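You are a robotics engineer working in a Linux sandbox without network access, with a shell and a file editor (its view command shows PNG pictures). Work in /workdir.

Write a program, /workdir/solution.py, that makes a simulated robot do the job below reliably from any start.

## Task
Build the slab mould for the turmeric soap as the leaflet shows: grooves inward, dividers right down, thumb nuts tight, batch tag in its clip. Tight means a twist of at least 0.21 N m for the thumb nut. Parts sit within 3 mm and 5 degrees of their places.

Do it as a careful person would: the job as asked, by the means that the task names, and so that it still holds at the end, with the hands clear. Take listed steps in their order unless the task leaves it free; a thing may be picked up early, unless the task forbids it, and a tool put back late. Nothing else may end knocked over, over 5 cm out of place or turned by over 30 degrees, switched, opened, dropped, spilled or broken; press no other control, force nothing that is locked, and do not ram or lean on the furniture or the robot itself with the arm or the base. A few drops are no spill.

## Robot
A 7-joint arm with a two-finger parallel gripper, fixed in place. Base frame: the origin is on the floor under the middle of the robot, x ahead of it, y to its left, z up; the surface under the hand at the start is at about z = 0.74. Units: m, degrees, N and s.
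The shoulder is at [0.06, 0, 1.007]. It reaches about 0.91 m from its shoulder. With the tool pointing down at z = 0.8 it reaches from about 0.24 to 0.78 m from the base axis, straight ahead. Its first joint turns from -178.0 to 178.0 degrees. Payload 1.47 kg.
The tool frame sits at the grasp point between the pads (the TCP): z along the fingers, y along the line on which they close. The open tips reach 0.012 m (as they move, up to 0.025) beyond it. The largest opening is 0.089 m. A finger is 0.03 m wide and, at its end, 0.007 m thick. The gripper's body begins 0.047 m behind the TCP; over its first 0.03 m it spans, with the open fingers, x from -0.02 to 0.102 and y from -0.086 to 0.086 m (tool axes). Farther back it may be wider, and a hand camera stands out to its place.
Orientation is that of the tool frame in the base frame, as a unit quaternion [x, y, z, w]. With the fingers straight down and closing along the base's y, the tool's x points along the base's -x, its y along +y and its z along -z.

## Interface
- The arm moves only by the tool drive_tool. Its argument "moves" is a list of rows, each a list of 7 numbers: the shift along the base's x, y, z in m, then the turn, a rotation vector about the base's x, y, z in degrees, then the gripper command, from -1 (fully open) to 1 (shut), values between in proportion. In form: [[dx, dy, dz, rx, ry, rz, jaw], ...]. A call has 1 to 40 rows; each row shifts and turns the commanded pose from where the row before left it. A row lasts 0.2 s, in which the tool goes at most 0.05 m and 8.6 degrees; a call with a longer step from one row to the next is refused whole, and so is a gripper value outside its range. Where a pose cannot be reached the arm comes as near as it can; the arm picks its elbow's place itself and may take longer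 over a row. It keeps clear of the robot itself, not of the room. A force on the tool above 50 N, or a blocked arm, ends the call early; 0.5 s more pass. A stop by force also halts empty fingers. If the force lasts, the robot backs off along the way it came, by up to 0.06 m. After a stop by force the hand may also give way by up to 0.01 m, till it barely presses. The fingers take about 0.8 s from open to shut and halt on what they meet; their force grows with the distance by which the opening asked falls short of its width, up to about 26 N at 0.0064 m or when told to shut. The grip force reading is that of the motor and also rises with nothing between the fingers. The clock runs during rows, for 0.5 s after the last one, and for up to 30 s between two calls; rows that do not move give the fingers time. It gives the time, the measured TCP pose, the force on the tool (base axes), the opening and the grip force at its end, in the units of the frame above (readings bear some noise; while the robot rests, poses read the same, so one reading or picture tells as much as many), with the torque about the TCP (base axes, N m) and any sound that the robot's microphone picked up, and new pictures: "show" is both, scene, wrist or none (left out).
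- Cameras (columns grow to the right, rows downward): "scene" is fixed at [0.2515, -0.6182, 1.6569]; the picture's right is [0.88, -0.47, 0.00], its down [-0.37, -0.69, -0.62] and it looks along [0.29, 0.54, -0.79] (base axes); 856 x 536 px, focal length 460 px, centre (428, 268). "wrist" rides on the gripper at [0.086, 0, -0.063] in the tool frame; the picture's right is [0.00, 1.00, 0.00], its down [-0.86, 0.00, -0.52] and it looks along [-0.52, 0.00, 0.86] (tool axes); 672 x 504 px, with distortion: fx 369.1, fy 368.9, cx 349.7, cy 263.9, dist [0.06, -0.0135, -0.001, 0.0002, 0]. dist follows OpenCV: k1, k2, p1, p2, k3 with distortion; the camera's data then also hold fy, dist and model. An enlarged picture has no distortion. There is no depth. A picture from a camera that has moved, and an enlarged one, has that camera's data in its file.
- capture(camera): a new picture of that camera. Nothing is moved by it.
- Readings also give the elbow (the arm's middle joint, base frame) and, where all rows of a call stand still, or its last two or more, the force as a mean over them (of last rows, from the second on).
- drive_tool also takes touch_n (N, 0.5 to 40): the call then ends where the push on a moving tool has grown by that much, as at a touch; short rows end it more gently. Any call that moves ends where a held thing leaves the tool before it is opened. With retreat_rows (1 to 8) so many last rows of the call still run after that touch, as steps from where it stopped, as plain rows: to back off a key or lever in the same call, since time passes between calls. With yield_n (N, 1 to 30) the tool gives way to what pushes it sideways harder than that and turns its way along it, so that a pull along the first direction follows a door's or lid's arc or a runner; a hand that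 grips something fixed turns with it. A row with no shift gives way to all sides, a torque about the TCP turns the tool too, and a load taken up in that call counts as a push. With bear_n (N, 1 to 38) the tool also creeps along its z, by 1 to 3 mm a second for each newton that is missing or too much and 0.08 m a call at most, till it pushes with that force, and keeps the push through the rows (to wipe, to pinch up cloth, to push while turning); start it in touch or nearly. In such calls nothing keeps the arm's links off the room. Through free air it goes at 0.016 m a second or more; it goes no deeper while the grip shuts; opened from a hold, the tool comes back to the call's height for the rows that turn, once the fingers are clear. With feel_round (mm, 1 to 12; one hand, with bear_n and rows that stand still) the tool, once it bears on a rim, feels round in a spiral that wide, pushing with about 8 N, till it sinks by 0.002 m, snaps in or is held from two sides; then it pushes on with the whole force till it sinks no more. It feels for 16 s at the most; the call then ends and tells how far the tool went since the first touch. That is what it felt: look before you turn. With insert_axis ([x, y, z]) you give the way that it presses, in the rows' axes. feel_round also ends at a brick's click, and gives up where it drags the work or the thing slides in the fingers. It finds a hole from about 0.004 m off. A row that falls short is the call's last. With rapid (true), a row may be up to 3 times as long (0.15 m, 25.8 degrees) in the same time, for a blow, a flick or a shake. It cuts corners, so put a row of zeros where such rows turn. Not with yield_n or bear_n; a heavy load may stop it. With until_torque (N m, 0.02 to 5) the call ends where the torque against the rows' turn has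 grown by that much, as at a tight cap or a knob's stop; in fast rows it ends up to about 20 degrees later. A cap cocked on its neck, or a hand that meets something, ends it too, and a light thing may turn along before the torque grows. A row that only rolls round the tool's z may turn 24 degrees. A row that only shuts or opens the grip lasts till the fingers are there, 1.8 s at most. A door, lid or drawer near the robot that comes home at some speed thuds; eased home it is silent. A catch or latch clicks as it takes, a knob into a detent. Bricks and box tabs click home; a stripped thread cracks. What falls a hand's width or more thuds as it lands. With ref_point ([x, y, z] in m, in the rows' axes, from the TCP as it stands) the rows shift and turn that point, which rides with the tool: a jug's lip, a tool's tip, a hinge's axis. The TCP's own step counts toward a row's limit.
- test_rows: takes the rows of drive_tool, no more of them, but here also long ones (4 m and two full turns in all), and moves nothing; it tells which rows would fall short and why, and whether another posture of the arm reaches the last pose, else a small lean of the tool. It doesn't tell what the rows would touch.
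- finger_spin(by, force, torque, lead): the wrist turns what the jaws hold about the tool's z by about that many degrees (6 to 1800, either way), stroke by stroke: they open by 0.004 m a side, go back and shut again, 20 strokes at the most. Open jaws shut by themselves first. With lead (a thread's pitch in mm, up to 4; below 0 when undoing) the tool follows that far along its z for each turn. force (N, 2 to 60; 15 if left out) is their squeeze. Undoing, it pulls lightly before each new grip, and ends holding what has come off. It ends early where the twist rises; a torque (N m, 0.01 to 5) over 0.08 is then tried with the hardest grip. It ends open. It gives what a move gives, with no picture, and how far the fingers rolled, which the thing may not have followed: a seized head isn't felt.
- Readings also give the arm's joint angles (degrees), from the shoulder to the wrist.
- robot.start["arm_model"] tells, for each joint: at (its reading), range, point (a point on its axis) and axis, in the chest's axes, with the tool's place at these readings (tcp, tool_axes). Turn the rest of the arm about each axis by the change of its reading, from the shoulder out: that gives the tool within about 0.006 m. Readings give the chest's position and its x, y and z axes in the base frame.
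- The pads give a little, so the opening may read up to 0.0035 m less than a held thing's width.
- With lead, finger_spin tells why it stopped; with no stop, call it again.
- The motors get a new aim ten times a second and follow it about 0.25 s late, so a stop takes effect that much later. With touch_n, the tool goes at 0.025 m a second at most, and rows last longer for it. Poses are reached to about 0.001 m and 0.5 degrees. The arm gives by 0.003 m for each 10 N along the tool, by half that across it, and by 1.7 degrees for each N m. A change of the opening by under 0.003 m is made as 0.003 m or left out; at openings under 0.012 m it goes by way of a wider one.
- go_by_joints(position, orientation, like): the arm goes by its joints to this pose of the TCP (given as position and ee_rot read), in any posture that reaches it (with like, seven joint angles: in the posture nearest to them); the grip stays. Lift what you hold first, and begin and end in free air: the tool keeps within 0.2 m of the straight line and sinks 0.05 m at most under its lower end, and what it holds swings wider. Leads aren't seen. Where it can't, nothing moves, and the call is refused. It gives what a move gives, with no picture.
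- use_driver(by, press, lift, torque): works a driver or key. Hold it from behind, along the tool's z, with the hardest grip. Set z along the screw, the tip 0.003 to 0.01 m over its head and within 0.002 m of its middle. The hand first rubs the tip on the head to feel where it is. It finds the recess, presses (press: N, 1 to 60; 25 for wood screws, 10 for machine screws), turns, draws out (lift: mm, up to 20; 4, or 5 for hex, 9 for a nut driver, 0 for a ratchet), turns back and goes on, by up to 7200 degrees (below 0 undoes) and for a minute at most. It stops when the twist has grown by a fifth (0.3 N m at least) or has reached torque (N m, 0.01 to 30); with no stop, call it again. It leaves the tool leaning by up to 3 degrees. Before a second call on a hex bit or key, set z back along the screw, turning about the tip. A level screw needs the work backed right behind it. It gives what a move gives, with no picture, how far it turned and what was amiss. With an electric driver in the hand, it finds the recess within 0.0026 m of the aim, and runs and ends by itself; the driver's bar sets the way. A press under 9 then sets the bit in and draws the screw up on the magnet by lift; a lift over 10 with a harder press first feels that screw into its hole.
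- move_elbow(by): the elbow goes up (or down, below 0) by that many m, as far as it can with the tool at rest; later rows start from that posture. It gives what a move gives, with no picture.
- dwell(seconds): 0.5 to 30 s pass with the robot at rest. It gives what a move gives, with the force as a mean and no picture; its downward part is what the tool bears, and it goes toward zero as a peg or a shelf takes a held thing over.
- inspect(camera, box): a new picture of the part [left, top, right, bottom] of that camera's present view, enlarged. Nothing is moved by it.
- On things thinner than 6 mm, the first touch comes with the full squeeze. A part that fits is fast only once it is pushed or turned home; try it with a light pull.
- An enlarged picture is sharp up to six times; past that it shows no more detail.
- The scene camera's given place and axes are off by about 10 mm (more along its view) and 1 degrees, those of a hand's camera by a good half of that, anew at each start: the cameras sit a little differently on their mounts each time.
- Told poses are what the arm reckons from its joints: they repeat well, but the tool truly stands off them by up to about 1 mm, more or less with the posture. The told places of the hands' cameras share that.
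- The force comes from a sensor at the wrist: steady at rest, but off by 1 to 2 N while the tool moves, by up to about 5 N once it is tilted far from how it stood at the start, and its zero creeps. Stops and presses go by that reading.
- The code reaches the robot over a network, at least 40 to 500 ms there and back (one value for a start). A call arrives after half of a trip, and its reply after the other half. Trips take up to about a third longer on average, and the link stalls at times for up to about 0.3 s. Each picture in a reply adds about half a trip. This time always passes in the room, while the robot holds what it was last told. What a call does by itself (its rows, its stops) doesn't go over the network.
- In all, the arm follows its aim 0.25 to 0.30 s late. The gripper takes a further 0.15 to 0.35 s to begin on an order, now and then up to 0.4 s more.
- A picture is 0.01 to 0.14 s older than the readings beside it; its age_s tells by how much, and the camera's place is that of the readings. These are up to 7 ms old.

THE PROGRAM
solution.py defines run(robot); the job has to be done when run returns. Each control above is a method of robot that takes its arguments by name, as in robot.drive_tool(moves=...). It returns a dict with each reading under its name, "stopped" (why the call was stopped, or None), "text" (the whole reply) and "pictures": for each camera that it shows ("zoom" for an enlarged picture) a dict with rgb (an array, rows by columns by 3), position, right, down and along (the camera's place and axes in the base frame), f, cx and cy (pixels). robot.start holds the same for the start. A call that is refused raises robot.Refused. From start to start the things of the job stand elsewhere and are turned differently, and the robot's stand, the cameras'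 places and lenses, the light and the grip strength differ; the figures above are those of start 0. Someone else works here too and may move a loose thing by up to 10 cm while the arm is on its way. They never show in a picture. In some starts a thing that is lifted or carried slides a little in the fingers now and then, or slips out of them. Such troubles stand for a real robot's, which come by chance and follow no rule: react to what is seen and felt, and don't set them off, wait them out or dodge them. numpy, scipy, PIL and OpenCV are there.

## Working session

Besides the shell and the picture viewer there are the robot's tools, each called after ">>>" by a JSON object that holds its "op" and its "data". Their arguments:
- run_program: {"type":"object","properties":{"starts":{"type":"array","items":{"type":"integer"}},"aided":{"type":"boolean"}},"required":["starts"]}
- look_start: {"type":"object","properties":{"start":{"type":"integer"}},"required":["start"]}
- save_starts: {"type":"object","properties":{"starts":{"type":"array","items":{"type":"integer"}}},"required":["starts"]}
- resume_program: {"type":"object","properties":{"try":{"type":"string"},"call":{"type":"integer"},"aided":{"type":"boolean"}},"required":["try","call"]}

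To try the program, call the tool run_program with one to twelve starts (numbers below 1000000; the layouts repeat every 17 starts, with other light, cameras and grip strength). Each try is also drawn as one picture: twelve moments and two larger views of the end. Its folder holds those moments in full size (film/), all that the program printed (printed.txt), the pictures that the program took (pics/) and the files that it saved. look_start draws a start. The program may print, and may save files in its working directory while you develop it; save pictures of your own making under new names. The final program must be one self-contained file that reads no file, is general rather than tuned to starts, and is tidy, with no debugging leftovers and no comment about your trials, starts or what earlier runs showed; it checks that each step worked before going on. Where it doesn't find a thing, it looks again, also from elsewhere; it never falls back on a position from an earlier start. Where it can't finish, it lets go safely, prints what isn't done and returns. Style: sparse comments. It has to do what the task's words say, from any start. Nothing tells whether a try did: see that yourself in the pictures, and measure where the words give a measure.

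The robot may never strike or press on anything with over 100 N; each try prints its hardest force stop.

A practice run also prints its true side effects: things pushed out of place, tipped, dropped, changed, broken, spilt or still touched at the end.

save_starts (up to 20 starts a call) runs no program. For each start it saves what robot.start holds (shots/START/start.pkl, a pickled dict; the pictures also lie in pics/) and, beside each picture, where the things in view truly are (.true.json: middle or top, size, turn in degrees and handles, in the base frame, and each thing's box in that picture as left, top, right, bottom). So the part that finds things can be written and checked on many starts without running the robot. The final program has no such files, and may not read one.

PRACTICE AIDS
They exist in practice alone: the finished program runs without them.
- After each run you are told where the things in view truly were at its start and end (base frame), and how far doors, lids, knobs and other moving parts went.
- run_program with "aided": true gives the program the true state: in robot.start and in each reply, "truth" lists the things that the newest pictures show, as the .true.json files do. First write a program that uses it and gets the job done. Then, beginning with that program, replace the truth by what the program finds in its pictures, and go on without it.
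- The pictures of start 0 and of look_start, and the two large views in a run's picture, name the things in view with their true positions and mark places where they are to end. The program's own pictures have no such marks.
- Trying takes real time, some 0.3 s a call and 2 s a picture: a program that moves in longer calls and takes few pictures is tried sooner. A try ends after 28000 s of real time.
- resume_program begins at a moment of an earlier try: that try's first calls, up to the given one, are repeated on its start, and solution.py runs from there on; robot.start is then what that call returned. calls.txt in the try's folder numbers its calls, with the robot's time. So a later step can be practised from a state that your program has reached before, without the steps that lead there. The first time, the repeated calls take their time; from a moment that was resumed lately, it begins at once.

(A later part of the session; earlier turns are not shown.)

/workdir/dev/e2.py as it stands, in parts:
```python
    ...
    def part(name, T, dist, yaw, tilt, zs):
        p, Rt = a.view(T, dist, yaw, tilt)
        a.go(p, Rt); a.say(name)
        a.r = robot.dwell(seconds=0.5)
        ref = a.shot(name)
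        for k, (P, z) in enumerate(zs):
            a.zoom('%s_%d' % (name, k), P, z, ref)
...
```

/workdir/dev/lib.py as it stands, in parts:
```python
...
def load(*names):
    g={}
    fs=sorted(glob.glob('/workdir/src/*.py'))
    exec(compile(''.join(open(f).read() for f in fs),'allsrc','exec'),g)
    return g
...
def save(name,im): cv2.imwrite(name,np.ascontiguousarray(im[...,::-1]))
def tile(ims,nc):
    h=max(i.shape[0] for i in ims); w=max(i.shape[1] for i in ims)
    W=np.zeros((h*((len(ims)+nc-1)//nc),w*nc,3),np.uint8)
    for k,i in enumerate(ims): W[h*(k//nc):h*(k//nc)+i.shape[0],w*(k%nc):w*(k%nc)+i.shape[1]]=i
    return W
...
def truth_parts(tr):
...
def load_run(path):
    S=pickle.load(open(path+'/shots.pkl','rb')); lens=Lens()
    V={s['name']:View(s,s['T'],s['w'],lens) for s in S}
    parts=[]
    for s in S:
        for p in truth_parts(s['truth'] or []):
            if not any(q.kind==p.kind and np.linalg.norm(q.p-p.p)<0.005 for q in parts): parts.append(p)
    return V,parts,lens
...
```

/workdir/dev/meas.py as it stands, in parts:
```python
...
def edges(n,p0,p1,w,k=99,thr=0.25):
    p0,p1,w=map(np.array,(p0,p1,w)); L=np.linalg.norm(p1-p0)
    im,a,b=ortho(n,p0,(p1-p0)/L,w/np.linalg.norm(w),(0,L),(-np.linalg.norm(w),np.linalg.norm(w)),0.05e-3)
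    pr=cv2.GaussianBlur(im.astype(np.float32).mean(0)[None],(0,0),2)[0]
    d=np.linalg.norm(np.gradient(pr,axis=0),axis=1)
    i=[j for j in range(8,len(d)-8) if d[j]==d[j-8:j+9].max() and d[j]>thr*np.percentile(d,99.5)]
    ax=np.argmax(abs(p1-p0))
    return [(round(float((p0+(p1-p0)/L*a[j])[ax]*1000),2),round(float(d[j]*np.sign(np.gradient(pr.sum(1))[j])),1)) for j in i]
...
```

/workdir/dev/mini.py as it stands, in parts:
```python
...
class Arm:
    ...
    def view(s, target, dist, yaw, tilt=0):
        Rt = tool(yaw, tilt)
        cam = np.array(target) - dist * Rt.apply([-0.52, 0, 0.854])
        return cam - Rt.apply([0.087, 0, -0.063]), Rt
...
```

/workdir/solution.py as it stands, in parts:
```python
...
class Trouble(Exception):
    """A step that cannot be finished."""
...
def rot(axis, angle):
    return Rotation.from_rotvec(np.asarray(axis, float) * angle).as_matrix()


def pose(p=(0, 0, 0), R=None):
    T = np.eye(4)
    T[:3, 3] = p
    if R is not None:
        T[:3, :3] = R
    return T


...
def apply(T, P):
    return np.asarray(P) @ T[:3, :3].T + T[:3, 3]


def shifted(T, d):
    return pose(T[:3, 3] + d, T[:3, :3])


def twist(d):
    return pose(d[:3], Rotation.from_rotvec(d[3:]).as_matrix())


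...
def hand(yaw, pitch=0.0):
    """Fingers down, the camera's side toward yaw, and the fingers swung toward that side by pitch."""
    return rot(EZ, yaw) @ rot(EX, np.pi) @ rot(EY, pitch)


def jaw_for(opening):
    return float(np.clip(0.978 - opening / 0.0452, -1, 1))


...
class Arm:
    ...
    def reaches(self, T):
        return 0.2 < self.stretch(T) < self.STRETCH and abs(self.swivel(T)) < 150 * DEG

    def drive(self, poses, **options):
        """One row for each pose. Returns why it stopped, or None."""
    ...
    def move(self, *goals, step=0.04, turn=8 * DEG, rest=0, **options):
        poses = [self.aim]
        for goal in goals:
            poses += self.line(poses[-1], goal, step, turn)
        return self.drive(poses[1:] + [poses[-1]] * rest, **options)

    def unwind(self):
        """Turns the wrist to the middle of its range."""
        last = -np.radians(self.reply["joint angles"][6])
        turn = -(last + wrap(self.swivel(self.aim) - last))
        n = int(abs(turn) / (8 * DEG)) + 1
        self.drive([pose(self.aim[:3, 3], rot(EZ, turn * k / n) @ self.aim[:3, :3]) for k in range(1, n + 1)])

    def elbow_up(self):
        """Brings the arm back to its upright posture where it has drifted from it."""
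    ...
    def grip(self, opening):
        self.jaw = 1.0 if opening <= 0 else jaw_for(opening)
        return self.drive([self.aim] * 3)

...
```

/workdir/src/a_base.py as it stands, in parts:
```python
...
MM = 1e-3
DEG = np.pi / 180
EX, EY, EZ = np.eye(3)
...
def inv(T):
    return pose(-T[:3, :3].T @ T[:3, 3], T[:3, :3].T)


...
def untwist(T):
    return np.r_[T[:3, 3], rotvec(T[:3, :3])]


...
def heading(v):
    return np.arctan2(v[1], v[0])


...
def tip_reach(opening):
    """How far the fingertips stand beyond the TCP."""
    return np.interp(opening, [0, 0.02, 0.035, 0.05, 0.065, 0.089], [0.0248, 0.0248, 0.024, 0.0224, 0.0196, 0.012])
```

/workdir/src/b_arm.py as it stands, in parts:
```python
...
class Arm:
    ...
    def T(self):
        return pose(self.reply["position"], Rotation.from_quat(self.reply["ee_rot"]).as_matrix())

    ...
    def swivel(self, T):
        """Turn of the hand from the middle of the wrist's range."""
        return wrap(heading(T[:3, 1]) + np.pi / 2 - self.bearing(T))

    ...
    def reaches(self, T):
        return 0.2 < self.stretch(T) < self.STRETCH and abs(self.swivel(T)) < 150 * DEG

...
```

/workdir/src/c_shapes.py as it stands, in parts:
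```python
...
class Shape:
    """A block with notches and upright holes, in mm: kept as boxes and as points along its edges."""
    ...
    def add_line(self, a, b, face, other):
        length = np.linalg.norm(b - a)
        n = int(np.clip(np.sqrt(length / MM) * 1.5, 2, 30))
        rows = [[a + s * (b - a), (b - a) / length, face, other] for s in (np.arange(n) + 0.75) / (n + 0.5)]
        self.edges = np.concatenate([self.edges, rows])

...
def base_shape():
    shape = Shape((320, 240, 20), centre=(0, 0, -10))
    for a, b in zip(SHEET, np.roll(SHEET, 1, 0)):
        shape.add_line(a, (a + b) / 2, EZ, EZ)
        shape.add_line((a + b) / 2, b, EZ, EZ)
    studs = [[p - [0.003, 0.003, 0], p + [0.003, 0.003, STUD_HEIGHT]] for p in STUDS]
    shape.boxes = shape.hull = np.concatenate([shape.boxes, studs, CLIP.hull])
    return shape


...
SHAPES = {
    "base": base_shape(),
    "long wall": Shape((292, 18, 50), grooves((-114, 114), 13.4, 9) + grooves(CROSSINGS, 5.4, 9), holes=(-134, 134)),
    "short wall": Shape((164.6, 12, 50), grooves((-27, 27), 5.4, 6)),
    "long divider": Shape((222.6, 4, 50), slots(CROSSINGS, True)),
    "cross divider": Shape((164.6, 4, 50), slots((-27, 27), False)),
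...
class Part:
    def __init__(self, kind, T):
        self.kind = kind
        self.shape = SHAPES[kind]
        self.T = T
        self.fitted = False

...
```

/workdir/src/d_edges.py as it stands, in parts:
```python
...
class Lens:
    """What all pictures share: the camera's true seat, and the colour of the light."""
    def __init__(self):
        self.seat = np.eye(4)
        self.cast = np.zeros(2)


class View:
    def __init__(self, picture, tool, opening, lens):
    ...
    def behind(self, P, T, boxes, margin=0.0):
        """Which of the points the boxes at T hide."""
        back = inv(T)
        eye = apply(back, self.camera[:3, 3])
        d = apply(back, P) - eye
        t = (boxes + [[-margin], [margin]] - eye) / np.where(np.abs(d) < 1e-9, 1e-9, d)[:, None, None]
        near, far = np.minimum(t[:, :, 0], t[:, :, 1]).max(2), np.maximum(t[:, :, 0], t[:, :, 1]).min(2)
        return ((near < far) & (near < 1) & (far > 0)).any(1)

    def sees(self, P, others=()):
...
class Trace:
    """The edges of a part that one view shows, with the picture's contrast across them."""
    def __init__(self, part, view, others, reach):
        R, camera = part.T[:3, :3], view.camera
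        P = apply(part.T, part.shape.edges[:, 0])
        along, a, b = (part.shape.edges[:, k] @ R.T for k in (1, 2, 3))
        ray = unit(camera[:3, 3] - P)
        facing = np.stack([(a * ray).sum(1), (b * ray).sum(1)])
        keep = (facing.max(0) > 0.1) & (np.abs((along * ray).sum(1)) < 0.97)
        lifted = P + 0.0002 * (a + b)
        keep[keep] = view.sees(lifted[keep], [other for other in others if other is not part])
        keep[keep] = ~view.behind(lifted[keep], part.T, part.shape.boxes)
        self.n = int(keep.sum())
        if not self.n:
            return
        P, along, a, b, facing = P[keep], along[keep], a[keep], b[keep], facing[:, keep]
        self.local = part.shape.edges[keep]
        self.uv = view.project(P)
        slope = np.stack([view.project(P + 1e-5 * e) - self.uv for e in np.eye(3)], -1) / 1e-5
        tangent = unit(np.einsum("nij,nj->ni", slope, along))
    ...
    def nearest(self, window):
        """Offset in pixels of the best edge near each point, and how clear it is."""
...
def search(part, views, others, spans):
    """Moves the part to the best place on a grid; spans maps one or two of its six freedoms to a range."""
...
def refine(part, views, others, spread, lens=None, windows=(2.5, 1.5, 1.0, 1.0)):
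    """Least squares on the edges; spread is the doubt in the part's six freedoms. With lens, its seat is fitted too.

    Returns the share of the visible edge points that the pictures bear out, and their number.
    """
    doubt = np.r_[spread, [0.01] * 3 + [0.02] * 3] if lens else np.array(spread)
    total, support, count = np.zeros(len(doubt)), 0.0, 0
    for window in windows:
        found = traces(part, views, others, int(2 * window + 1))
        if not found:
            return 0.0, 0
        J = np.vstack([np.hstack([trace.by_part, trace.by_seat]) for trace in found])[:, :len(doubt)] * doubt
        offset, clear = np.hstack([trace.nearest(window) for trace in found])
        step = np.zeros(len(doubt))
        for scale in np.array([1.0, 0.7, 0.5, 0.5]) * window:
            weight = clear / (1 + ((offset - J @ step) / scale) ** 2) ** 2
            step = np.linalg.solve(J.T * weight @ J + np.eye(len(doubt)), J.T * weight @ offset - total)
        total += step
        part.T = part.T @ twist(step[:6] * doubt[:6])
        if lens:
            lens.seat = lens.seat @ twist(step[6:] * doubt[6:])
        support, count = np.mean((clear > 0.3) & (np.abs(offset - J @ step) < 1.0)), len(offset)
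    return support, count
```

View /tmp/m.png

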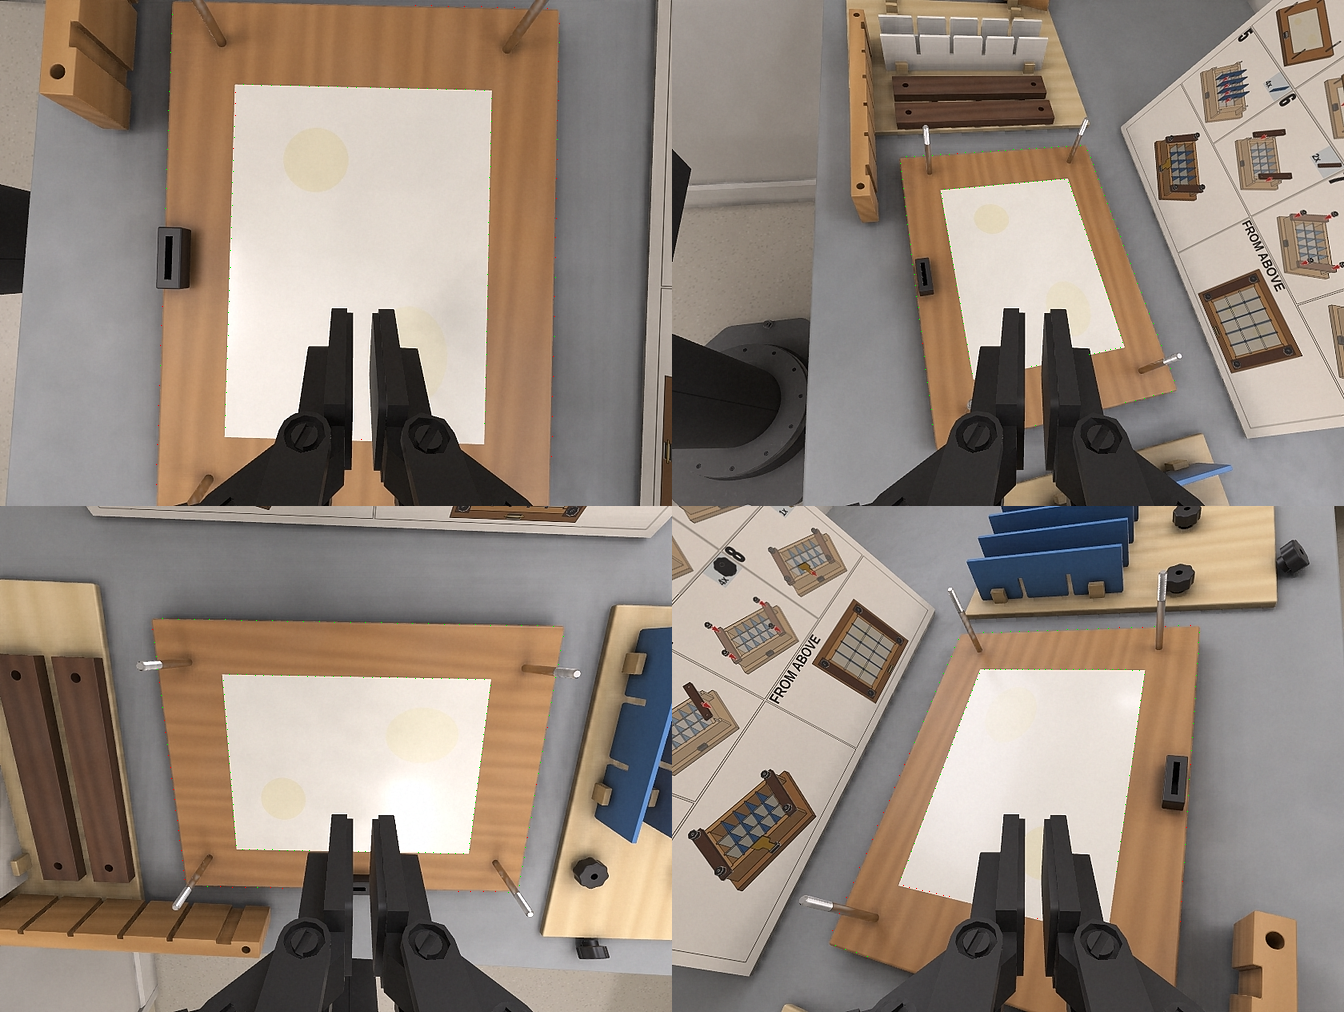

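```bash
cd /workdir && cat > dev/t3.py <<'EOF'
from lib import *
from collections import defaultdict
for st in (17,19,20,21,24,26,28,32):
    V,parts,lens=load_run('runs/007_start%d'%st)
    base=[p for p in parts if p.kind=='base'][0]
    names=['c%d'%i for i in range(5)]+['h1']
    vs=[V[n] for n in names]
    refine(base,vs,parts,[.005,.005,.003,0,0,.03],lens,(8,6,4,3))
    q=refine(base,vs,parts,[.005,.005,.003,.01,.01,.03],lens)
    print(st,untwist(inv(base.true)@base.T)*[1e3,1e3,1e3,57,57,57])
    if st not in (17,19,24): continue
    for n,v in zip(names,vs):
        t=Trace(base,v,parts,4); o,c=t.nearest(2)
        P=t.local[:,0]*1000; out=[]
        for nm,ax,val,z in (('sx-',0,-108,0),('sx+',0,108,0),('sy-',1,-79,0),('sy+',1,79,0),('bx-',0,-160,0),('bx+',0,160,0),('by-',1,-120,0),('by+',1,120,0)):
            m=(np.abs(P[:,ax]-val)<.01)&(np.abs(P[:,2]-z)<.01)&(c>.3)
            out.append('%s %5.2f'%(nm,np.median(o[m]/t.by_part[m,ax])*1000*np.sign(val)) if m.sum()>3 else nm+'   -  ')
        print('  ',n,' '.join(out))
EOF
python dev/t3.py
```

```text
17 [ 0.76  0.38  0.16  0.02 -0.04  0.31]
   c0 sx- -0.01 sx+  0.04 sy- -0.03 sy+ -0.02 bx-   -   bx+   -   by- -1.28 by+ -1.04
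   c1 sx- -0.01 sx+  0.40 sy-  0.12 sy+  0.15 bx- -1.68 bx+ -0.39 by- -0.57 by+ -1.10
   c2 sx-  0.13 sx+  0.05 sy-  0.07 sy+  0.21 bx- -1.25 bx+ -1.03 by- -1.44 by+ -0.17
   c3 sx-  0.21 sx+  0.14 sy-  0.02 sy+  0.08 bx- -0.60 bx+ -1.58 by- -0.72 by+ -1.61
   c4 sx-  0.29 sx+  0.08 sy-  0.28 sy+ -0.05 bx- -1.10 bx+ -0.94 by- -0.74 by+ -1.16
   h1 sx-  0.43 sx+ -0.05 sy-  0.25 sy+  0.31 bx- -0.72 bx+ -1.22 by- -0.84 by+ -0.65
19 [ 0.28 -0.17  0.58 -0.14  0.11 -0.79]
   c0 sx- -0.01 sx+   -   sy-  0.51 sy+  0.03 bx- -0.70 bx+   -   by- -0.44 by+ -0.73
   c1 sx-  0.20 sx+  0.57 sy-  0.02 sy+  0.47 bx- -1.07 bx+ -0.02 by- -0.32 by+ -0.41
   c2 sx-  0.36 sx+  0.21 sy-  0.21 sy+  0.06 bx- -1.09 bx+ -0.62 by- -1.50 by+ -0.01
   c3 sx-  1.10 sx+  0.09 sy-  0.26 sy+  0.46 bx- -0.20 bx+ -0.90 by- -0.25 by+ -0.84
   c4 sx-  0.24 sx+  0.43 sy-  0.08 sy+  0.34 bx- -0.99 bx+ -0.26 by- -0.79 by+ -0.51
   h1 sx-  0.51 sx+  0.01 sy-  0.16 sy+  0.44 bx- -0.57 bx+ -1.04 by- -0.72 by+ -0.29
20 [ 1.54 -0.55  0.71  0.03  0.15  0.6 ]
21 [ 0.05 -0.59  0.98 -0.2   0.13  0.32]
24 [-1.    0.64 -0.95 -0.19  0.17  0.26]
   c0 sx- -0.13 sx+   -   sy-  2.01 sy+ -0.05 bx-   -   bx+   -   by-  0.89 by+ -0.10
   c1 sx- -1.94 sx+  2.84 sy- -0.23 sy+  1.54 bx- -3.28 bx+  2.64 by- -0.67 by+  0.99
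   c2 sx-  1.21 sx+  0.24 sy-  0.82 sy+  0.05 bx-  0.04 bx+ -0.24 by- -0.46 by+  0.02
   c3 sx-  0.02 sx+  1.14 sy-  0.52 sy+  0.00 bx- -0.44 bx+ -0.05 by- -0.01 by+ -1.59
   c4 sx-  0.91 sx+  0.15 sy-  0.17 sy+  0.36 bx-  0.07 bx+ -0.64 by- -0.41 by+ -0.40
   h1 sx- -0.04 sx+ -0.12 sy-  0.20 sy+  0.51 bx- -1.86 bx+ -0.26 by- -0.31 by+ -0.20
26 [ 0.55 -0.85  0.48 -0.19  0.23 -0.29]
28 [ 0.86 -0.58  0.85 -0.06  0.22  0.62]
32 [-0.36  0.34 -0.46 -0.27  0.01 -0.1 ]
```

```bash
cd /workdir && cat > dev/t3.py <<'EOF'
from lib import *
from collections import defaultdict
sh=SHAPES['base']; E=sh.edges; sh.edges=E[(np.abs(E[:,0,0])<.11)&(np.abs(E[:,0,1])<.08)]
for st in (17,19,20,21,24,26,28,32):
    V,parts,lens=load_run('runs/007_start%d'%st)
    base=[p for p in parts if p.kind=='base'][0]
    names=['c%d'%i for i in range(5)]+['h1']
    vs=[V[n] for n in names]
    refine(base,vs,parts,[.005,.005,.003,0,0,.03],lens,(12,10,8,6,4,3))
    q=refine(base,vs,parts,[.005,.005,.003,0,0,.03],lens)
    print(st,untwist(inv(base.true)@base.T)*[1e3,1e3,1e3,57,57,57],untwist(lens.seat)*[1e3,1e3,1e3,57,57,57],q)
    for n,v in V.items():
        b=Part('base',base.T.copy())
        q=refine(b,[v],parts,[.005,.005,.003,0,0,.03],None,(4,3,2,1,1))
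        if st in (19,24) and q[1]>60: print('     ',n,untwist(inv(base.T)@b.T)[[0,1,2,5]]*[1e3,1e3,1e3,57],np.round(q,2))
EOF
python dev/t3.py; grep -n "inspect\|drive\|go_by" runs/007_start24/calls.txt | cut -c1-150 | sed -n 18,34p
```

```text
17 [ 0.78  0.43 -0.04  0.    0.    0.3 ] [ 0.17  2.01  4.41  0.67 -0.06  0.08] (np.float64(0.9982486865148862), 571)
19 [ 0.18 -0.14  0.27  0.    0.   -0.54] [ -4.     4.26 -12.06   0.8   -0.32  -0.72] (np.float64(0.99644128113879), 562)
      h0 [0.5  0.19 0.42 0.05] [  1. 112.]
      h1 [-0.32 -0.01  0.25 -0.02] [ 1. 91.]
      c0 [-0.1  -0.07 -0.16 -0.01] [ 1. 87.]
      c1 [ 0.42  0.25  0.07 -0.01] [ 0.99 96.  ]
      c2 [ 0.04 -0.   -0.02 -0.01] [  1. 101.]
      c3 [-0.11 -0.13  0.25  0.03] [ 1. 92.]
      c4 [-0.08  0.04  0.25  0.  ] [ 0.99 95.  ]
      r0 [0.36 0.53 0.42 0.01] [ 1. 63.]
      r2 [1.21 0.76 0.5  0.01] [ 1. 66.]
20 [ 1.43 -0.51  0.51  0.    0.    0.52] [ 1.35 -4.52  1.26 -0.44 -0.66 -0.47] (np.float64(0.9814814814814815), 594)
21 [-0.03 -0.53  0.75  0.    0.    0.37] [  4.35   1.42 -11.94  -0.15  -0.58  -0.49] (np.float64(0.9965576592082617), 581)
24 [-0.76  0.67 -2.83  0.    0.    0.41] [-2.87 -1.77  7.7   0.64  0.08 -0.55] (np.float64(0.847972972972973), 592)
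      h1 [ 0.92 -0.27  1.2   0.08] [  1. 112.]
      h2 [-0.12  1.31  0.42  0.08] [ 1. 96.]
      c0 [-0.06  0.01  0.12 -0.03] [ 1. 93.]
      c1 [ 0.32  1.71  0.19 -0.01] [ 0.98 95.  ]
26 [ 0.24 -0.65  0.32  0.    0.   -0.25] [-1.8   4.05 -1.34  0.18 -0.25 -0.19] (np.float64(0.9982517482517482), 572)
28 [ 0.53 -0.37  0.58  0.    0.    0.24] [  5.42   1.57 -12.9    0.39  -0.55  -0.3 ] (np.float64(0.9930434782608696), 575)
32 [-0.4   0.35 -0.66  0.    0.   -0.18] [ 1.25 -2.14  9.84 -0.    0.24 -0.27] (np.float64(1.0), 570)
18:18 30.1 s drive_tool
19:19 30.2 s inspect
20:20 33.4 s drive_tool
21:21 33.4 s inspect
22:22 35.0 s go_by_joints
23:23 39.5 s drive_tool
24:24 39.5 s inspect
25:25 41.5 s drive_tool
26:26 41.6 s inspect
27:27 45.0 s drive_tool
28:28 45.0 s inspect
29:29 46.9 s go_by_joints
30:30 48.5 s drive_tool
31:31 48.5 s inspect
32:32 50.3 s drive_tool
33:33 50.4 s inspect
```

```bash
cd /workdir && cat > dev/t4.py <<'EOF'
from lib import *
ims=[]
for st,n in ((19,'c4'),(32,'c0')):
    V,parts,lens=load_run('runs/007_start%d'%st)
    im=(255*(V[n].rgb/255)**0.5).astype(np.uint8)[280:500,250:460]
    ims.append(cv2.resize(im,None,fx=3,fy=3,interpolation=cv2.INTER_CUBIC)); print(V[n].opening)
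save('/tmp/m.png',tile(ims,2))
EOF
python dev/t4.py
```

```text
0.0061
0.0053
```

View /tmp/m.png

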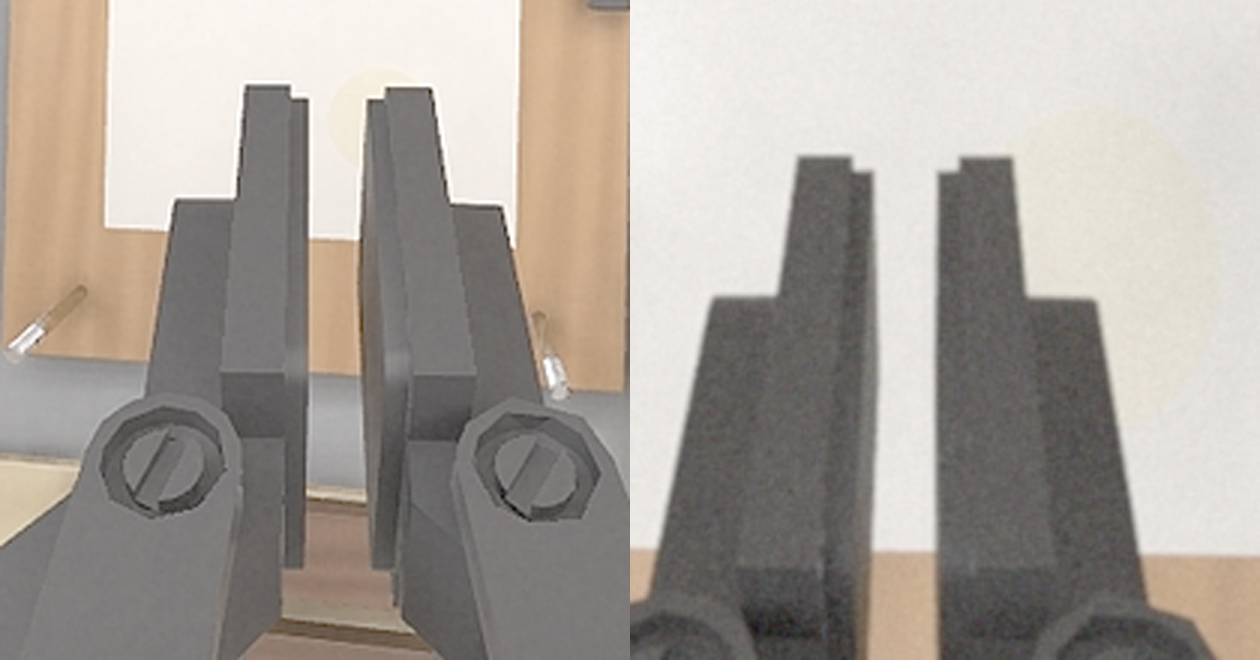

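```bash
cd /workdir && cat > dev/t4.py <<'EOF'
from lib import *
import lib
sh=SHAPES['base']; E=sh.edges; sh.edges=E[(np.abs(E[:,0,0])<.11)&(np.abs(E[:,0,1])<.08)]
def fingers(w):
    s=Shape((1,1,1),centre=(0,0,-900)); s.edges=s.edges[:0]; y=w/2; tip=tip_reach(w)
    for k in (-1,1):
        f=np.array([1,k,1])
        s.add_line(np.array([.015,y+.002,tip])*f,np.array([.015,y+.007,tip])*f,EX,EZ)
        s.add_line(np.array([.015,y+.007,tip])*f,np.array([.015,y+.007,tip-.016])*f,EX,k*EY)
        s.add_line(np.array([.010,y+.008,tip-.0135])*f,np.array([.010,y+.013,tip-.0135])*f,EX,EZ)
        s.add_line(np.array([.010,y+.013,tip-.0135])*f,np.array([.010,y+.013,tip-.034])*f,EX,k*EY)
    return s
View.sees0=View.sees
for st in (17,19,20,21,24,26,28,32,14):
    V,parts,lens=load_run('runs/00%d_start%d'%(6 if st==14 else 7,st))
    base=[p for p in parts if p.kind=='base'][0]
    names=['c%d'%i for i in range(5)]+['h1']
    vs=[V[n] for n in names]
    View.sees=View.sees0
    refine(base,vs,parts,[.005,.005,.003,0,0,.03],lens,(12,10,8,6,4,3))
    q=refine(base,vs,parts,[.005,.005,.003,0,0,.03],lens)
    View.sees=lambda self,P,o: np.ones(len(P),bool)
    rows=[]
    for n in ('c0','c1','c2','c4'):
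        v=V[n]; p=Part('base',v.tool); p.shape=fingers(v.opening)
        t=Trace(p,v,[],12); o,c=t.nearest(8); r=[]
        for k in (-1,1):
            for x,ax in ((.015,2),(.015,1),(.010,2),(.010,1)):
                m=(np.abs(t.local[:,0,0]-x)<1e-4)&(np.abs(t.local[:,3,ax])>.9)&(t.local[:,0,1]*k>0)
                r.append(np.median(o[m]/t.by_part[m,ax])*1000*(k if ax==1 else 1) if m.any() else np.nan)
        rows.append(r)
    print(st,v.opening,np.median(rows,0),'sd',np.std(rows,0).max().round(2))
EOF
python dev/t4.py
```

```text
17 0.0053 [-1.07  0.15  0.35  0.52 -1.1  -0.14  0.25  0.25] sd 0.28
19 0.0061 [-1.49 -0.07 -0.2   0.47 -1.6   0.24 -0.55  0.46] sd 0.23
20 0.006 [-2.7  -0.56 -0.68 -0.26 -2.61  0.59 -0.46  1.12] sd 0.24
21 0.0052 [-1.29  0.07 -0.18  0.37 -1.19  0.08 -0.13  0.81] sd 0.42
24 0.0063 [ 1.31 -0.15  2.97  0.22  1.36  0.24  3.06  0.51] sd 0.22
26 0.0055 [-1.76  0.21 -0.49  0.62 -1.69  0.07 -0.57  0.37] sd 0.15
28 0.0051 [-2.7  -0.25 -1.25 -0.09 -2.52  0.25 -1.1   0.97] sd 0.2
32 0.0053 [ 0.04  0.1   1.7   0.45 -0.05  0.04  1.6   0.53] sd 0.2
14 0.0887 [-0.83  1.08  0.96 -0.19 -1.08  0.24  0.49 -0.92] sd 0.66
```

```bash
cd /workdir && python - <<'EOF'
import pickle,sys
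sys.path.insert(0,'dev')
from lib import *
s=pickle.load(open('shots/0/start.pkl','rb'))
print(s['arm_model']['range'], s.keys())
import re
cur=None; D={}
for l in open('all.txt'):
    if l.startswith('START'): cur=int(l.split()[1]); D[cur]=[]; continue
    m=re.match(r'\s+([a-z ]+) (\[.*?\]) (\[.*?\]) (\S+) (\S+)',l)
    D[cur].append(dict(name=m[1],centre=eval(m[2]),yaw=float(m[4]),tilt=float(m[5]),size=eval(m[3])))
pickle.dump(D,open('dev/layouts.pkl','wb'))
for k,v in D.items():
    P=truth_parts(v); b=[p for p in P if p.kind=='base']
    if not b: print(k,'no base'); continue
    b=b[0]; out='%2d base %s %d |'%(k,b.p[:2].round(2),np.degrees(heading(b.T[:3,0])))
    for p in P:
        if p.kind in('long wall','short wall','batch tag'):
            L=inv(b.T)@p.T; out+=' %s(%d,%d,%d;%d)'%(p.kind[0],L[0,3]*1e3,L[1,3]*1e3,np.degrees(heading(L[:3,0])),p.tilt)
    print(out)
EOF
```

```text
[[-175.0, 175.0], [-116.0, 118.0], [-175.0, 175.0], [-3.0, 181.0], [-175.0, 175.0], [-95.0, 178.0], [-175.0, 175.0]] dict_keys(['stopped', 'text', 'time_s', 'position', 'ee_rot', 'wrist_force', 'ft_torque', 'gripper_width', 'grip_force', 'joint angles', 'elbow', 'chest position', 'chest axes', 'pictures', 'arm_model'])
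 0 base [0.55 0.  ] -89 | b(437,-82,83;0) l(-532,47,72;0) l(-384,38,-91;0) s(410,86,83;0) s(456,81,83;0)
 1 base [0.51 0.1 ] -89 | b(420,-137,82;0) l(-455,-31,-84;0) l(-405,-26,-84;0) s(395,32,82;0) s(442,26,82;0)
 2 base [ 0.55 -0.  ] -87 | b(437,-134,89;0) l(-523,19,66;4) l(-230,-152,-2;0) s(394,31,89;0) s(440,31,89;0)
 3 base [0.61 0.1 ] -89 | b(412,-123,89;0) l(-470,-58,-111;0) l(-393,-10,-98;0) s(370,42,89;0) s(416,41,89;0)
 4 base [ 0.58 -0.  ] -92 | b(434,-74,91;0) l(-464,-38,-87;0) l(-528,0,-89;90) s(386,90,91;0) s(432,90,91;0)
 5 base [0.48 0.01] -92 | b(455,-55,92;0) l(-507,101,-82;0) l(-374,-11,-87;0) s(402,108,92;0) s(448,109,92;0)
 6 base [0.51 0.16] -88 | b(427,-106,88;0) l(-422,37,-92;0) l(-372,36,-92;0) s(387,59,88;0) s(433,57,88;0)
 7 base [0.4  0.35] -46 | b(442,-100,89;0) l(-523,42,-76;0) l(-374,-11,-88;0) s(400,65,89;0) s(447,64,89;0)
 8 base [0.62 0.01] -92 | b(443,-122,89;0) l(-430,-46,-88;0) l(-523,-14,72;0) s(399,42,89;0) s(445,42,89;0)
 9 base [ 0.57 -0.05] -88 | b(440,-95,89;0) l(-437,28,-92;0) l(-387,26,-92;0) s(397,71,89;0) s(443,69,89;0)
10 base [0.46 0.11] -92 | b(470,-33,101;0) l(-523,19,-112;3) l(-379,5,-87;0) s(392,118,101;0) s(436,128,101;0)
11 base [0.58 0.11] -88 | b(431,-103,87;0) l(-505,50,89;90) l(-392,22,-92;0) s(396,64,87;0) s(442,61,87;0)
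12 base [0.55 0.06] -87 | b(452,-134,86;0) l(-518,23,-127;3) l(-379,7,-93;0) s(418,33,86;0) s(464,29,86;0)
13 base [0.49 0.16] -87 | b(443,-117,90;0) l(-451,18,-89;0) l(-401,20,-89;0) s(398,48,90;0) s(444,47,90;0)
14 base [0.58 0.15] -89 | b(438,-95,92;0) l(-459,18,-91;0) l(-409,17,-91;0) s(387,67,92;0) s(433,69,92;0)
15 base [0.52 0.16] -92 | b(444,-66,91;0) l(-402,-2,-87;0) s(395,96,91;0) s(441,98,91;0)
16 base [0.54 0.05] -88 | b(422,-114,89;0) l(-509,36,-97;90) l(-398,12,-97;0) s(381,51,89;0) s(427,50,89;0)
```

```bash
cd /workdir && python - <<'EOF'
import re
s=open('src/c_shapes.py').read()
s=s.replace('''    shape = Shape((320, 240, 20), centre=(0, 0, -10))
    for a, b''','''    shape = Shape((320, 240, 20), centre=(0, 0, -10))
    shape.edges = shape.edges[:0]
    for a, b''')
s+='''

def fingertips(opening):
    """The outline of the nearly shut fingers, a known target in the tool frame."""
    shape = Shape((1, 1, 1), centre=(0, 0, -200))
    shape.edges = shape.edges[:0]
    for side in (-1, 1):
        for x, inner, outer, top in ((15, 2, 7, 23.4), (10, 8, 13.5, 11.3)):
            corners = [(x, inner, top), (x, outer, top), (x, outer, top - 16)]
            a, b, c = (np.array(corners) * MM + opening / 2 * EY) * [1, side, 1]
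            shape.add_line(a, b, EX, EZ)
            shape.add_line(b, c, EX, side * EY)
    return shape
'''
s=s.replace('''    def __init__(self, kind, T):
        self.kind = kind
        self.shape = SHAPES[kind]
''','''    def __init__(self, kind, T, shape=None):
        self.kind = kind
        self.shape = shape or SHAPES[kind]
''')
open('src/c_shapes.py','w').write(s)
s=open('src/d_edges.py').read()
s=s.replace('''        keep[keep] = view.sees(lifted[keep], [other for other in others if other is not part])
''','''        if part.kind != "fingers":
            keep[keep] = view.sees(lifted[keep], [other for other in others if other is not part])
''')
s=s.replace('''        J = np.vstack([np.hstack([trace.by_part, trace.by_seat])''','''        for view in views if lens else ():
            tips = Trace(Part("fingers", view.tool, fingertips(view.opening)), view, (), int(2 * window + 1))
            tips.by_part *= 0
            found.append(tips)
        J = np.vstack([np.hstack([trace.by_part, trace.by_seat])''')
s=s.replace("1e-9, d)[:, None, None]","1e-9, d)[:, None, None]")
open('src/d_edges.py','w').write(s)
s=open('src/b_arm.py').read()
s=s.replace("abs(self.swivel(T)) < 150 * DEG","abs(self.swivel(T)) < 165 * DEG")
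open('src/b_arm.py','w').write(s)
EOF
cat > dev/t3.py <<'EOF'
from lib import *
for st in (17,19,20,21,24,26,28,32):
    V,parts,lens=load_run('runs/007_start%d'%st)
    base=[p for p in parts if p.kind=='base'][0]
    names=['c%d'%i for i in range(5)]
    vs=[V[n] for n in names]
    for _ in range(2): refine(base,vs,parts,[.005,.005,.003,0,0,.03],lens,(16,12,10,8,6,4,3))
    q=refine(base,vs,parts,[.005,.005,.003,0,0,.03],lens)
    print(st,untwist(inv(base.true)@base.T)*[1e3,1e3,1e3,57,57,57],untwist(lens.seat)*[1e3,1e3,1e3,57,57,57],np.round(q,2))
    out=[]
    for n,v in V.items():
        b=Part('base',base.T.copy())
        q=refine(b,[v],[],[.005,.005,.003,0,0,.03],None,(4,3,2,1,1))
        if q[1]>100: out.append('%s %s'%(n,(untwist(inv(base.T)@b.T)[:3]*1e3).round(1)))
    print('    ',*out)
EOF
python dev/t3.py
```

```text
17 [0.8  0.43 0.06 0.   0.   0.26] [ 0.33  2.22  4.27  0.71 -0.1   0.12] [  0.96 655.  ]
     h0 [ 1.  -0.1  0.7]
19 [ 0.21 -0.11  0.24  0.    0.   -0.64] [ -3.93   4.24 -11.93   0.8   -0.34  -0.63] [  0.97 651.  ]
     h0 [0.6 0.7 0.5] c2 [-0.  -0.  -0.1]
20 [ 1.37 -0.48  0.44  0.    0.    0.2 ] [ 0.9  -5.22  1.45 -0.55 -0.58 -0.15] [  0.9 661. ]
     h1 [ 0.7 -0.8  0.7]
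21 [-0.02 -0.54  0.74  0.    0.    0.2 ] [  4.28   1.58 -11.94  -0.13  -0.57  -0.32] [  0.96 658.  ]
     h0 [ 0.3 -1.2  0.5] h1 [-0.1 -0.4  0.5] c2 [0.  0.  0.1]
24 [-0.63  1.03 -0.21  0.    0.   -0.24] [-2.47 -0.14  4.15  0.84 -0.03  0.09] [  0.8 662. ]
     h1 [0.7 2.6 3. ]
26 [ 0.19 -0.59  0.1   0.    0.   -0.44] [-1.49  3.76 -1.09  0.14 -0.3   0.  ] [  0.97 654.  ]
     h0 [ 0.2 -0.1  0.1]
28 [ 0.41 -0.41  0.18  0.    0.   -0.01] [  5.2    0.54 -12.37   0.23  -0.52  -0.05] [  0.94 660.  ]
     c2 [ 0.1 -0.1 -0.1]
32 [-0.31  0.32 -0.36  0.    0.   -0.24] [ 1.36 -1.05  9.39  0.18  0.21 -0.21] [  0.93 658.  ]
     h2 [-1.  -1.3  0.5]
```

```bash
cd /workdir && mkdir -p dev/old && cat > dev/job0.py <<'EOF'


# ---------------------------------------------------------------- the job
import pickle, sys, traceback
np.set_printoptions(precision=2, suppress=True, linewidth=170)
LOG = open('log.txt', 'w')
def log(*a): print(*a, file=LOG, flush=True)
def mm(T): return untwist(T) * [1e3, 1e3, 1e3, 57.3, 57.3, 57.3]
HALF_TURN = pose(R=rot(EZ, np.pi))
ACROSS = rot(EZ, np.pi / 2)
PLACES = {
    "long wall": [pose([0, -0.0884, 0.025]), pose([0, 0.0884, 0.025], rot(EZ, np.pi))],
    "short wall": [pose([0.114, 0, 0.025], ACROSS), pose([-0.114, 0, 0.025], ACROSS.T)],
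    "long divider": [pose([0, y * MM, 0.025]) for y in (27, -27)],
    "cross divider": [pose([x * MM, 0, 0.025], ACROSS) for x in CROSSINGS],
    "clamp bar": [pose([x * MM, 0, 0.056], ACROSS) for x in (-134, 134)],
    "thumb nut": [pose(p + 0.0705 * EZ) for p in STUDS],
    "batch tag": [pose([0, -0.1105, 0.041])],
}
ENTRY = {"long wall": .073, "short wall": .05, "long divider": .05, "cross divider": .05, "clamp bar": .023, "thumb nut": .011, "batch tag": .014}
DEPTH = {"clamp bar": .009, "thumb nut": .012}
KIND = {'long mould wall': 'long wall', 'short mould wall': 'short wall', 'mould base': 'base'}

class Job:
    def __init__(self, robot):
        self.robot, self.arm, self.lens = robot, Arm(robot), Lens()
        self.parts, self.shots = [], []

    def truth(self, tr):
        for t in tr or []:
            k = KIND.get(t['name'], t['name'])
            if k not in SHAPES: continue
            c = np.array(t['centre'], float); yaw = t['yaw'] * DEG
            if k == 'base': c[2] = 0.76
            if k == 'clamp bar': yaw += np.pi / 2
            if k == 'short wall': yaw += 0
            yield Part(k, pose(c, rot(EZ, yaw)))

    def look(self, name=''):
        reply = self.robot.inspect(camera="wrist", box=[0, 0, 672, 504])
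        self.tr = reply.get('truth')
        view = View(reply["pictures"]["zoom"], self.arm.T, self.arm.opening, self.lens)
        self.shots.append(dict(reply["pictures"]["zoom"], name=name, T=self.arm.T, w=self.arm.opening, truth=self.tr, seat=self.lens.seat, j=self.arm.reply['joint angles'],
                               parts=[(p.kind, p.T.copy(), p.fitted) for p in self.parts]))
        return view

    def note(self, what):
        a = self.arm
        log('  %-9s t=%.0f' % (what, a.reply['time_s']), 'err', mm(inv(pose(a.aim[:3, 3])) @ a.T @ inv(pose(R=a.aim[:3, :3]))), 'F', a.force, 'M', np.array(a.reply['ft_torque']), 'w %.1f' % (a.opening * 1e3), a.reply['stopped'] or '')

    def calibrate(self):
        arm = self.arm
        arm.jaw = jaw_for(0.005)
        arm.move(shifted(arm.aim, [0, 0, 1.1 - arm.aim[2, 3]])); arm.unwind(); arm.elbow_up()
        self.parts = list(self.truth(self.robot.start['truth']))
        base = self.base = [p for p in self.parts if p.kind == 'base'][0]
        views = []
        for yaw in (-140, -50, 50, 140):
            arm.move(pose(apply(base.T, [0, -0.01, 0.17]), hand(heading(base.T[:3, 1]) + yaw * DEG)), rest=3)
            views.append(self.look('cal'))
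            for p in self.truth(self.tr):
                if not any(q.kind == p.kind and np.linalg.norm(q.p - p.p) < 0.005 for q in self.parts): self.parts.append(p)
        T0 = base.T.copy()
        for _ in range(2): refine(base, views, self.parts, [.005, .005, .003, .003, .003, .03], self.lens, (16, 12, 10, 8, 6, 4, 3))
        q = refine(base, views, self.parts, [.005, .005, .003, .003, .003, .03], self.lens)
        log('cal', q, 'seat', mm(self.lens.seat), 'base', mm(inv(T0) @ base.T), len(self.parts))

    def plan(self, part, places):
        arm, half = self.arm, part.shape.half
        depth = DEPTH.get(part.kind, 0.028)
        best = None
        for flip in (0, np.pi):
            for pitch in np.radians([0, 10, -10, 20, -20, 30, -30, 40, -40]):
                R = hand(flip, pitch)
                off = -0.005 * np.cos(flip) * (part.kind == 'cross divider') * -1
                tip = np.array([off, 0, half[2] - depth]) + R[:, 2] * [1, 0, 0] * depth / 2
                G = pose(tip - R[:, 2] * tip_reach(2 * half[1]), R)
                for i, place in places:
                    for turn in [np.eye(4)] + [HALF_TURN] * ('wall' not in part.kind and 'tag' not in part.kind):
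                        poses = [part.T @ G, self.base.T @ place @ turn @ G]
                        poses += [shifted(T, 0.1 * EZ) for T in poses]
                        if all(arm.reaches(T) for T in poses):
                            cost = abs(pitch) * 4 + max(abs(arm.swivel(T)) for T in poses) + 0.01 * i
                            if best is None or cost < best[0]: best = cost, G, i, turn, pitch
        if best is None: raise Trouble('out of reach')
        log(' plan place', best[2], 'pitch %.0f' % np.degrees(best[4]), 'cost %.2f' % best[0])
        return best[1:4]

    def travel(self, T, z):
        arm = self.arm
        up = shifted(arm.aim, max(0, z - arm.aim[2, 3]) * EZ)
        over = shifted(T, max(0, z - T[2, 3]) * EZ)
        arm.move(up, over, T, rest=2)

    def settle(self, T):
        arm = self.arm
        for _ in range(3):
            e = untwist(inv(arm.T) @ T)
            if np.abs(e[:2]).max() < 0.0003 and abs(e[5]) < 0.15 * DEG: break
            arm.drive([arm.aim @ twist(e)] * 2)
        self.note('settled')

    def fetch(self, part, G):
        arm = self.arm
        width = 2 * part.shape.half[1]
        arm.jaw = jaw_for(width + (0.006 if part.kind == 'clamp bar' else 0.012))
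        self.travel(shifted(part.T @ G, 0.075 * EZ), 0.9); arm.elbow_up()
        view = self.look('pre ' + part.kind); T0 = part.T.copy()
        for _ in range(2):
            search(part, [view], self.parts, {1: .004, 5: .03}); search(part, [view], self.parts, {0: .004})
        q = refine(part, [view], self.parts, [.004, .004, .0005, 0, 0, .03])
        log(' pre', np.round(q, 2), mm(inv(T0) @ part.T))
        arm.move(shifted(part.T @ G, 0.035 * EZ)); arm.move(part.T @ G, step=.01, touch_n=6); self.note('down')
        arm.grip(0); self.note('gripped')
        arm.move(shifted(arm.aim, .03 * EZ), step=.01); self.note('lifted')

    def fit_in(self, part, G, goal):
        arm, entry = self.arm, ENTRY[part.kind]
        self.travel(shifted(goal @ G, (entry + .008) * EZ), 0.86 + part.shape.half[2] + G[2, 3]); self.note('hover')
        view = self.look('hover ' + part.kind)
        part.T = arm.T @ inv(G)
        search(part, [view], self.parts, {0: .004})
        q = refine(part, [view], self.parts, [.004, .0005, .001, .003, .005, .003])
        log(' in hand', np.round(q, 2), mm(G @ inv(arm.T) @ part.T))
        if part.kind != 'batch tag': G = inv(part.T) @ arm.T
        T0 = self.base.T.copy()
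        q = refine(self.base, [view], self.parts, [.001, .001, .0005, 0, 0, .003])
        log(' base', np.round(q, 2), mm(inv(T0) @ self.base.T))
        for p in self.parts:
            if p.fitted and 'wall' in p.kind:
                T1 = p.T.copy(); q = refine(p, [view], self.parts, [.001, .001, .0005, 0, 0, .003]); log('   ', p.kind, np.round(q, 2), mm(inv(T1) @ p.T))
        goal = self.base.T @ inv(T0) @ goal
        T = goal @ G
        arm.move(shifted(T, (entry + .003) * EZ), step=.003, rest=2); self.settle(shifted(T, (entry + .003) * EZ))
        for attempt in range(4):
            arm.move(shifted(arm.aim, (T[2, 3] - .004 - arm.aim[2, 3]) * EZ), step=.005, touch_n=8); self.note('insert')
            left = arm.T[2, 3] - T[2, 3]; log('   left %.1f' % (left * 1e3))
            if left < .002: break
            if attempt == 0: self.look('stuck')
            arm.drive([arm.aim] * 3, bear_n=8, feel_round=3, insert_axis=[0, 0, -1]); arm.aim = arm.T; self.note('felt'); log(arm.reply['text'][:300])
        arm.grip(2 * part.shape.half[1] + .01); self.note('open')
        arm.move(shifted(arm.aim, .07 * EZ), rest=2)
        view = self.look('after ' + part.kind)
        part.T = goal; part.fitted = True
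        q = refine(part, [view], self.parts, [.002, .002, .001, 0, 0, .01]); log(' after', np.round(q, 2), mm(inv(goal) @ part.T))
        for p in self.truth(self.tr):
            if p.kind == part.kind and np.linalg.norm(p.p - part.p) < .02: log('   truth', mm(inv(goal) @ p.T))

    def build(self, kinds):
        for kind in kinds:
            places = list(enumerate(PLACES[kind]))
            while places:
                loose = [p for p in self.parts if p.kind == kind and not p.fitted]
                part = min(loose, key=lambda p: np.linalg.norm(p.p - self.base.p))
                log(kind, part.p * 1e3, 'call', getattr(self.robot, 'calls', ''))
                G, i, turn = self.plan(part, places)
                self.fetch(part, G)
                self.fit_in(part, G, self.base.T @ PLACES[kind][i] @ turn)
                places = [p for p in places if p[0] != i]

def run(robot):
    job = Job(robot)
    try:
        job.calibrate()
        job.build(list(PLACES)[:5])
    except Exception:
        log(traceback.format_exc())
    pickle.dump(job.shots, open('shots.pkl', 'wb'))
EOF
cat src/*.py dev/job0.py > solution.py && python -c "import solution" && rm -f log.txt
```

```text
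(no output)
```

>>> {"op": "run_program", "data": {"starts": [1], "aided": true}}

```text
start 1: the program ran to its end; ended at 843 s after 259 calls; force stops 0; side effects: none; picture: runs/008_start1/film.png
truly, at the start (base frame, m): mould base middle [0.511, 0.102, 0.786], turned -90.0 degrees; short mould wall middle [0.544, -0.294, 0.773], turned -7.0 degrees; long divider middle [0.489, 0.463, 0.773], turned 6.0 degrees; clamp bar middle [0.497, 0.381, 0.754], turned -84.0 degrees; long mould wall middle [0.479, 0.557, 0.773], turned -174.0 degrees; long mould wall middle [0.484, 0.507, 0.773], turned -174.0 degrees; long divider middle [0.492, 0.425, 0.773], turned 6.0 degrees; clamp bar middle [0.502, 0.334, 0.754], turned -84.0 degrees; short mould wall middle [0.538, -0.34, 0.773], turned -7.0 degrees; cross divider middle [0.565, -0.128, 0.773], turned -7.0 degrees; cross divider middle [0.56, -0.169, 0.773], turned -7.0 degrees; cross divider middle [0.554, -0.21, 0.773], turned -7.0 degrees; batch tag middle [0.374, -0.319, 0.789], turned -7.0 degrees; cross divider middle [0.549, -0.251, 0.773], turned -7.0 degrees; thumb nut middle [0.431, -0.112, 0.756], turned -97.0 degrees; thumb nut middle [0.363, -0.118, 0.756], turned -59.0 degrees
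truly, at the end (base frame, m): mould base middle [0.504, 0.096, 0.786], turned -91.0 degrees; short mould wall middle [0.503, -0.018, 0.785], turned -1.0 degrees; long divider middle [0.555, 0.096, 0.789], turned 87.0 degrees; clamp bar middle [0.515, -0.018, 0.827], turned 48.0 degrees; long mould wall middle [0.593, 0.095, 0.785], turned 89.0 degrees; long mould wall middle [0.415, 0.098, 0.785], turned -91.0 degrees; long divider middle [0.533, 0.129, 0.791], turned 104.0 degrees; clamp bar middle [0.507, 0.223, 0.829], turned -88.0 degrees; short mould wall middle [0.508, 0.211, 0.785], turned 179.0 degrees; cross divider middle [0.505, 0.031, 0.809], turned 1.0 degrees; cross divider middle [0.503, 0.074, 0.807], turned -1.0 degrees; cross divider middle [0.508, 0.106, 0.791], turned 17.0 degrees; batch tag middle [0.373, -0.317, 0.789], turned -8.0 degrees; cross divider middle [0.509, 0.166, 0.812], turned 13.0 degrees; thumb nut middle [0.431, -0.111, 0.756], turned -98.0 degrees; thumb nut middle [0.364, -0.117, 0.756], turned -60.0 degrees
```

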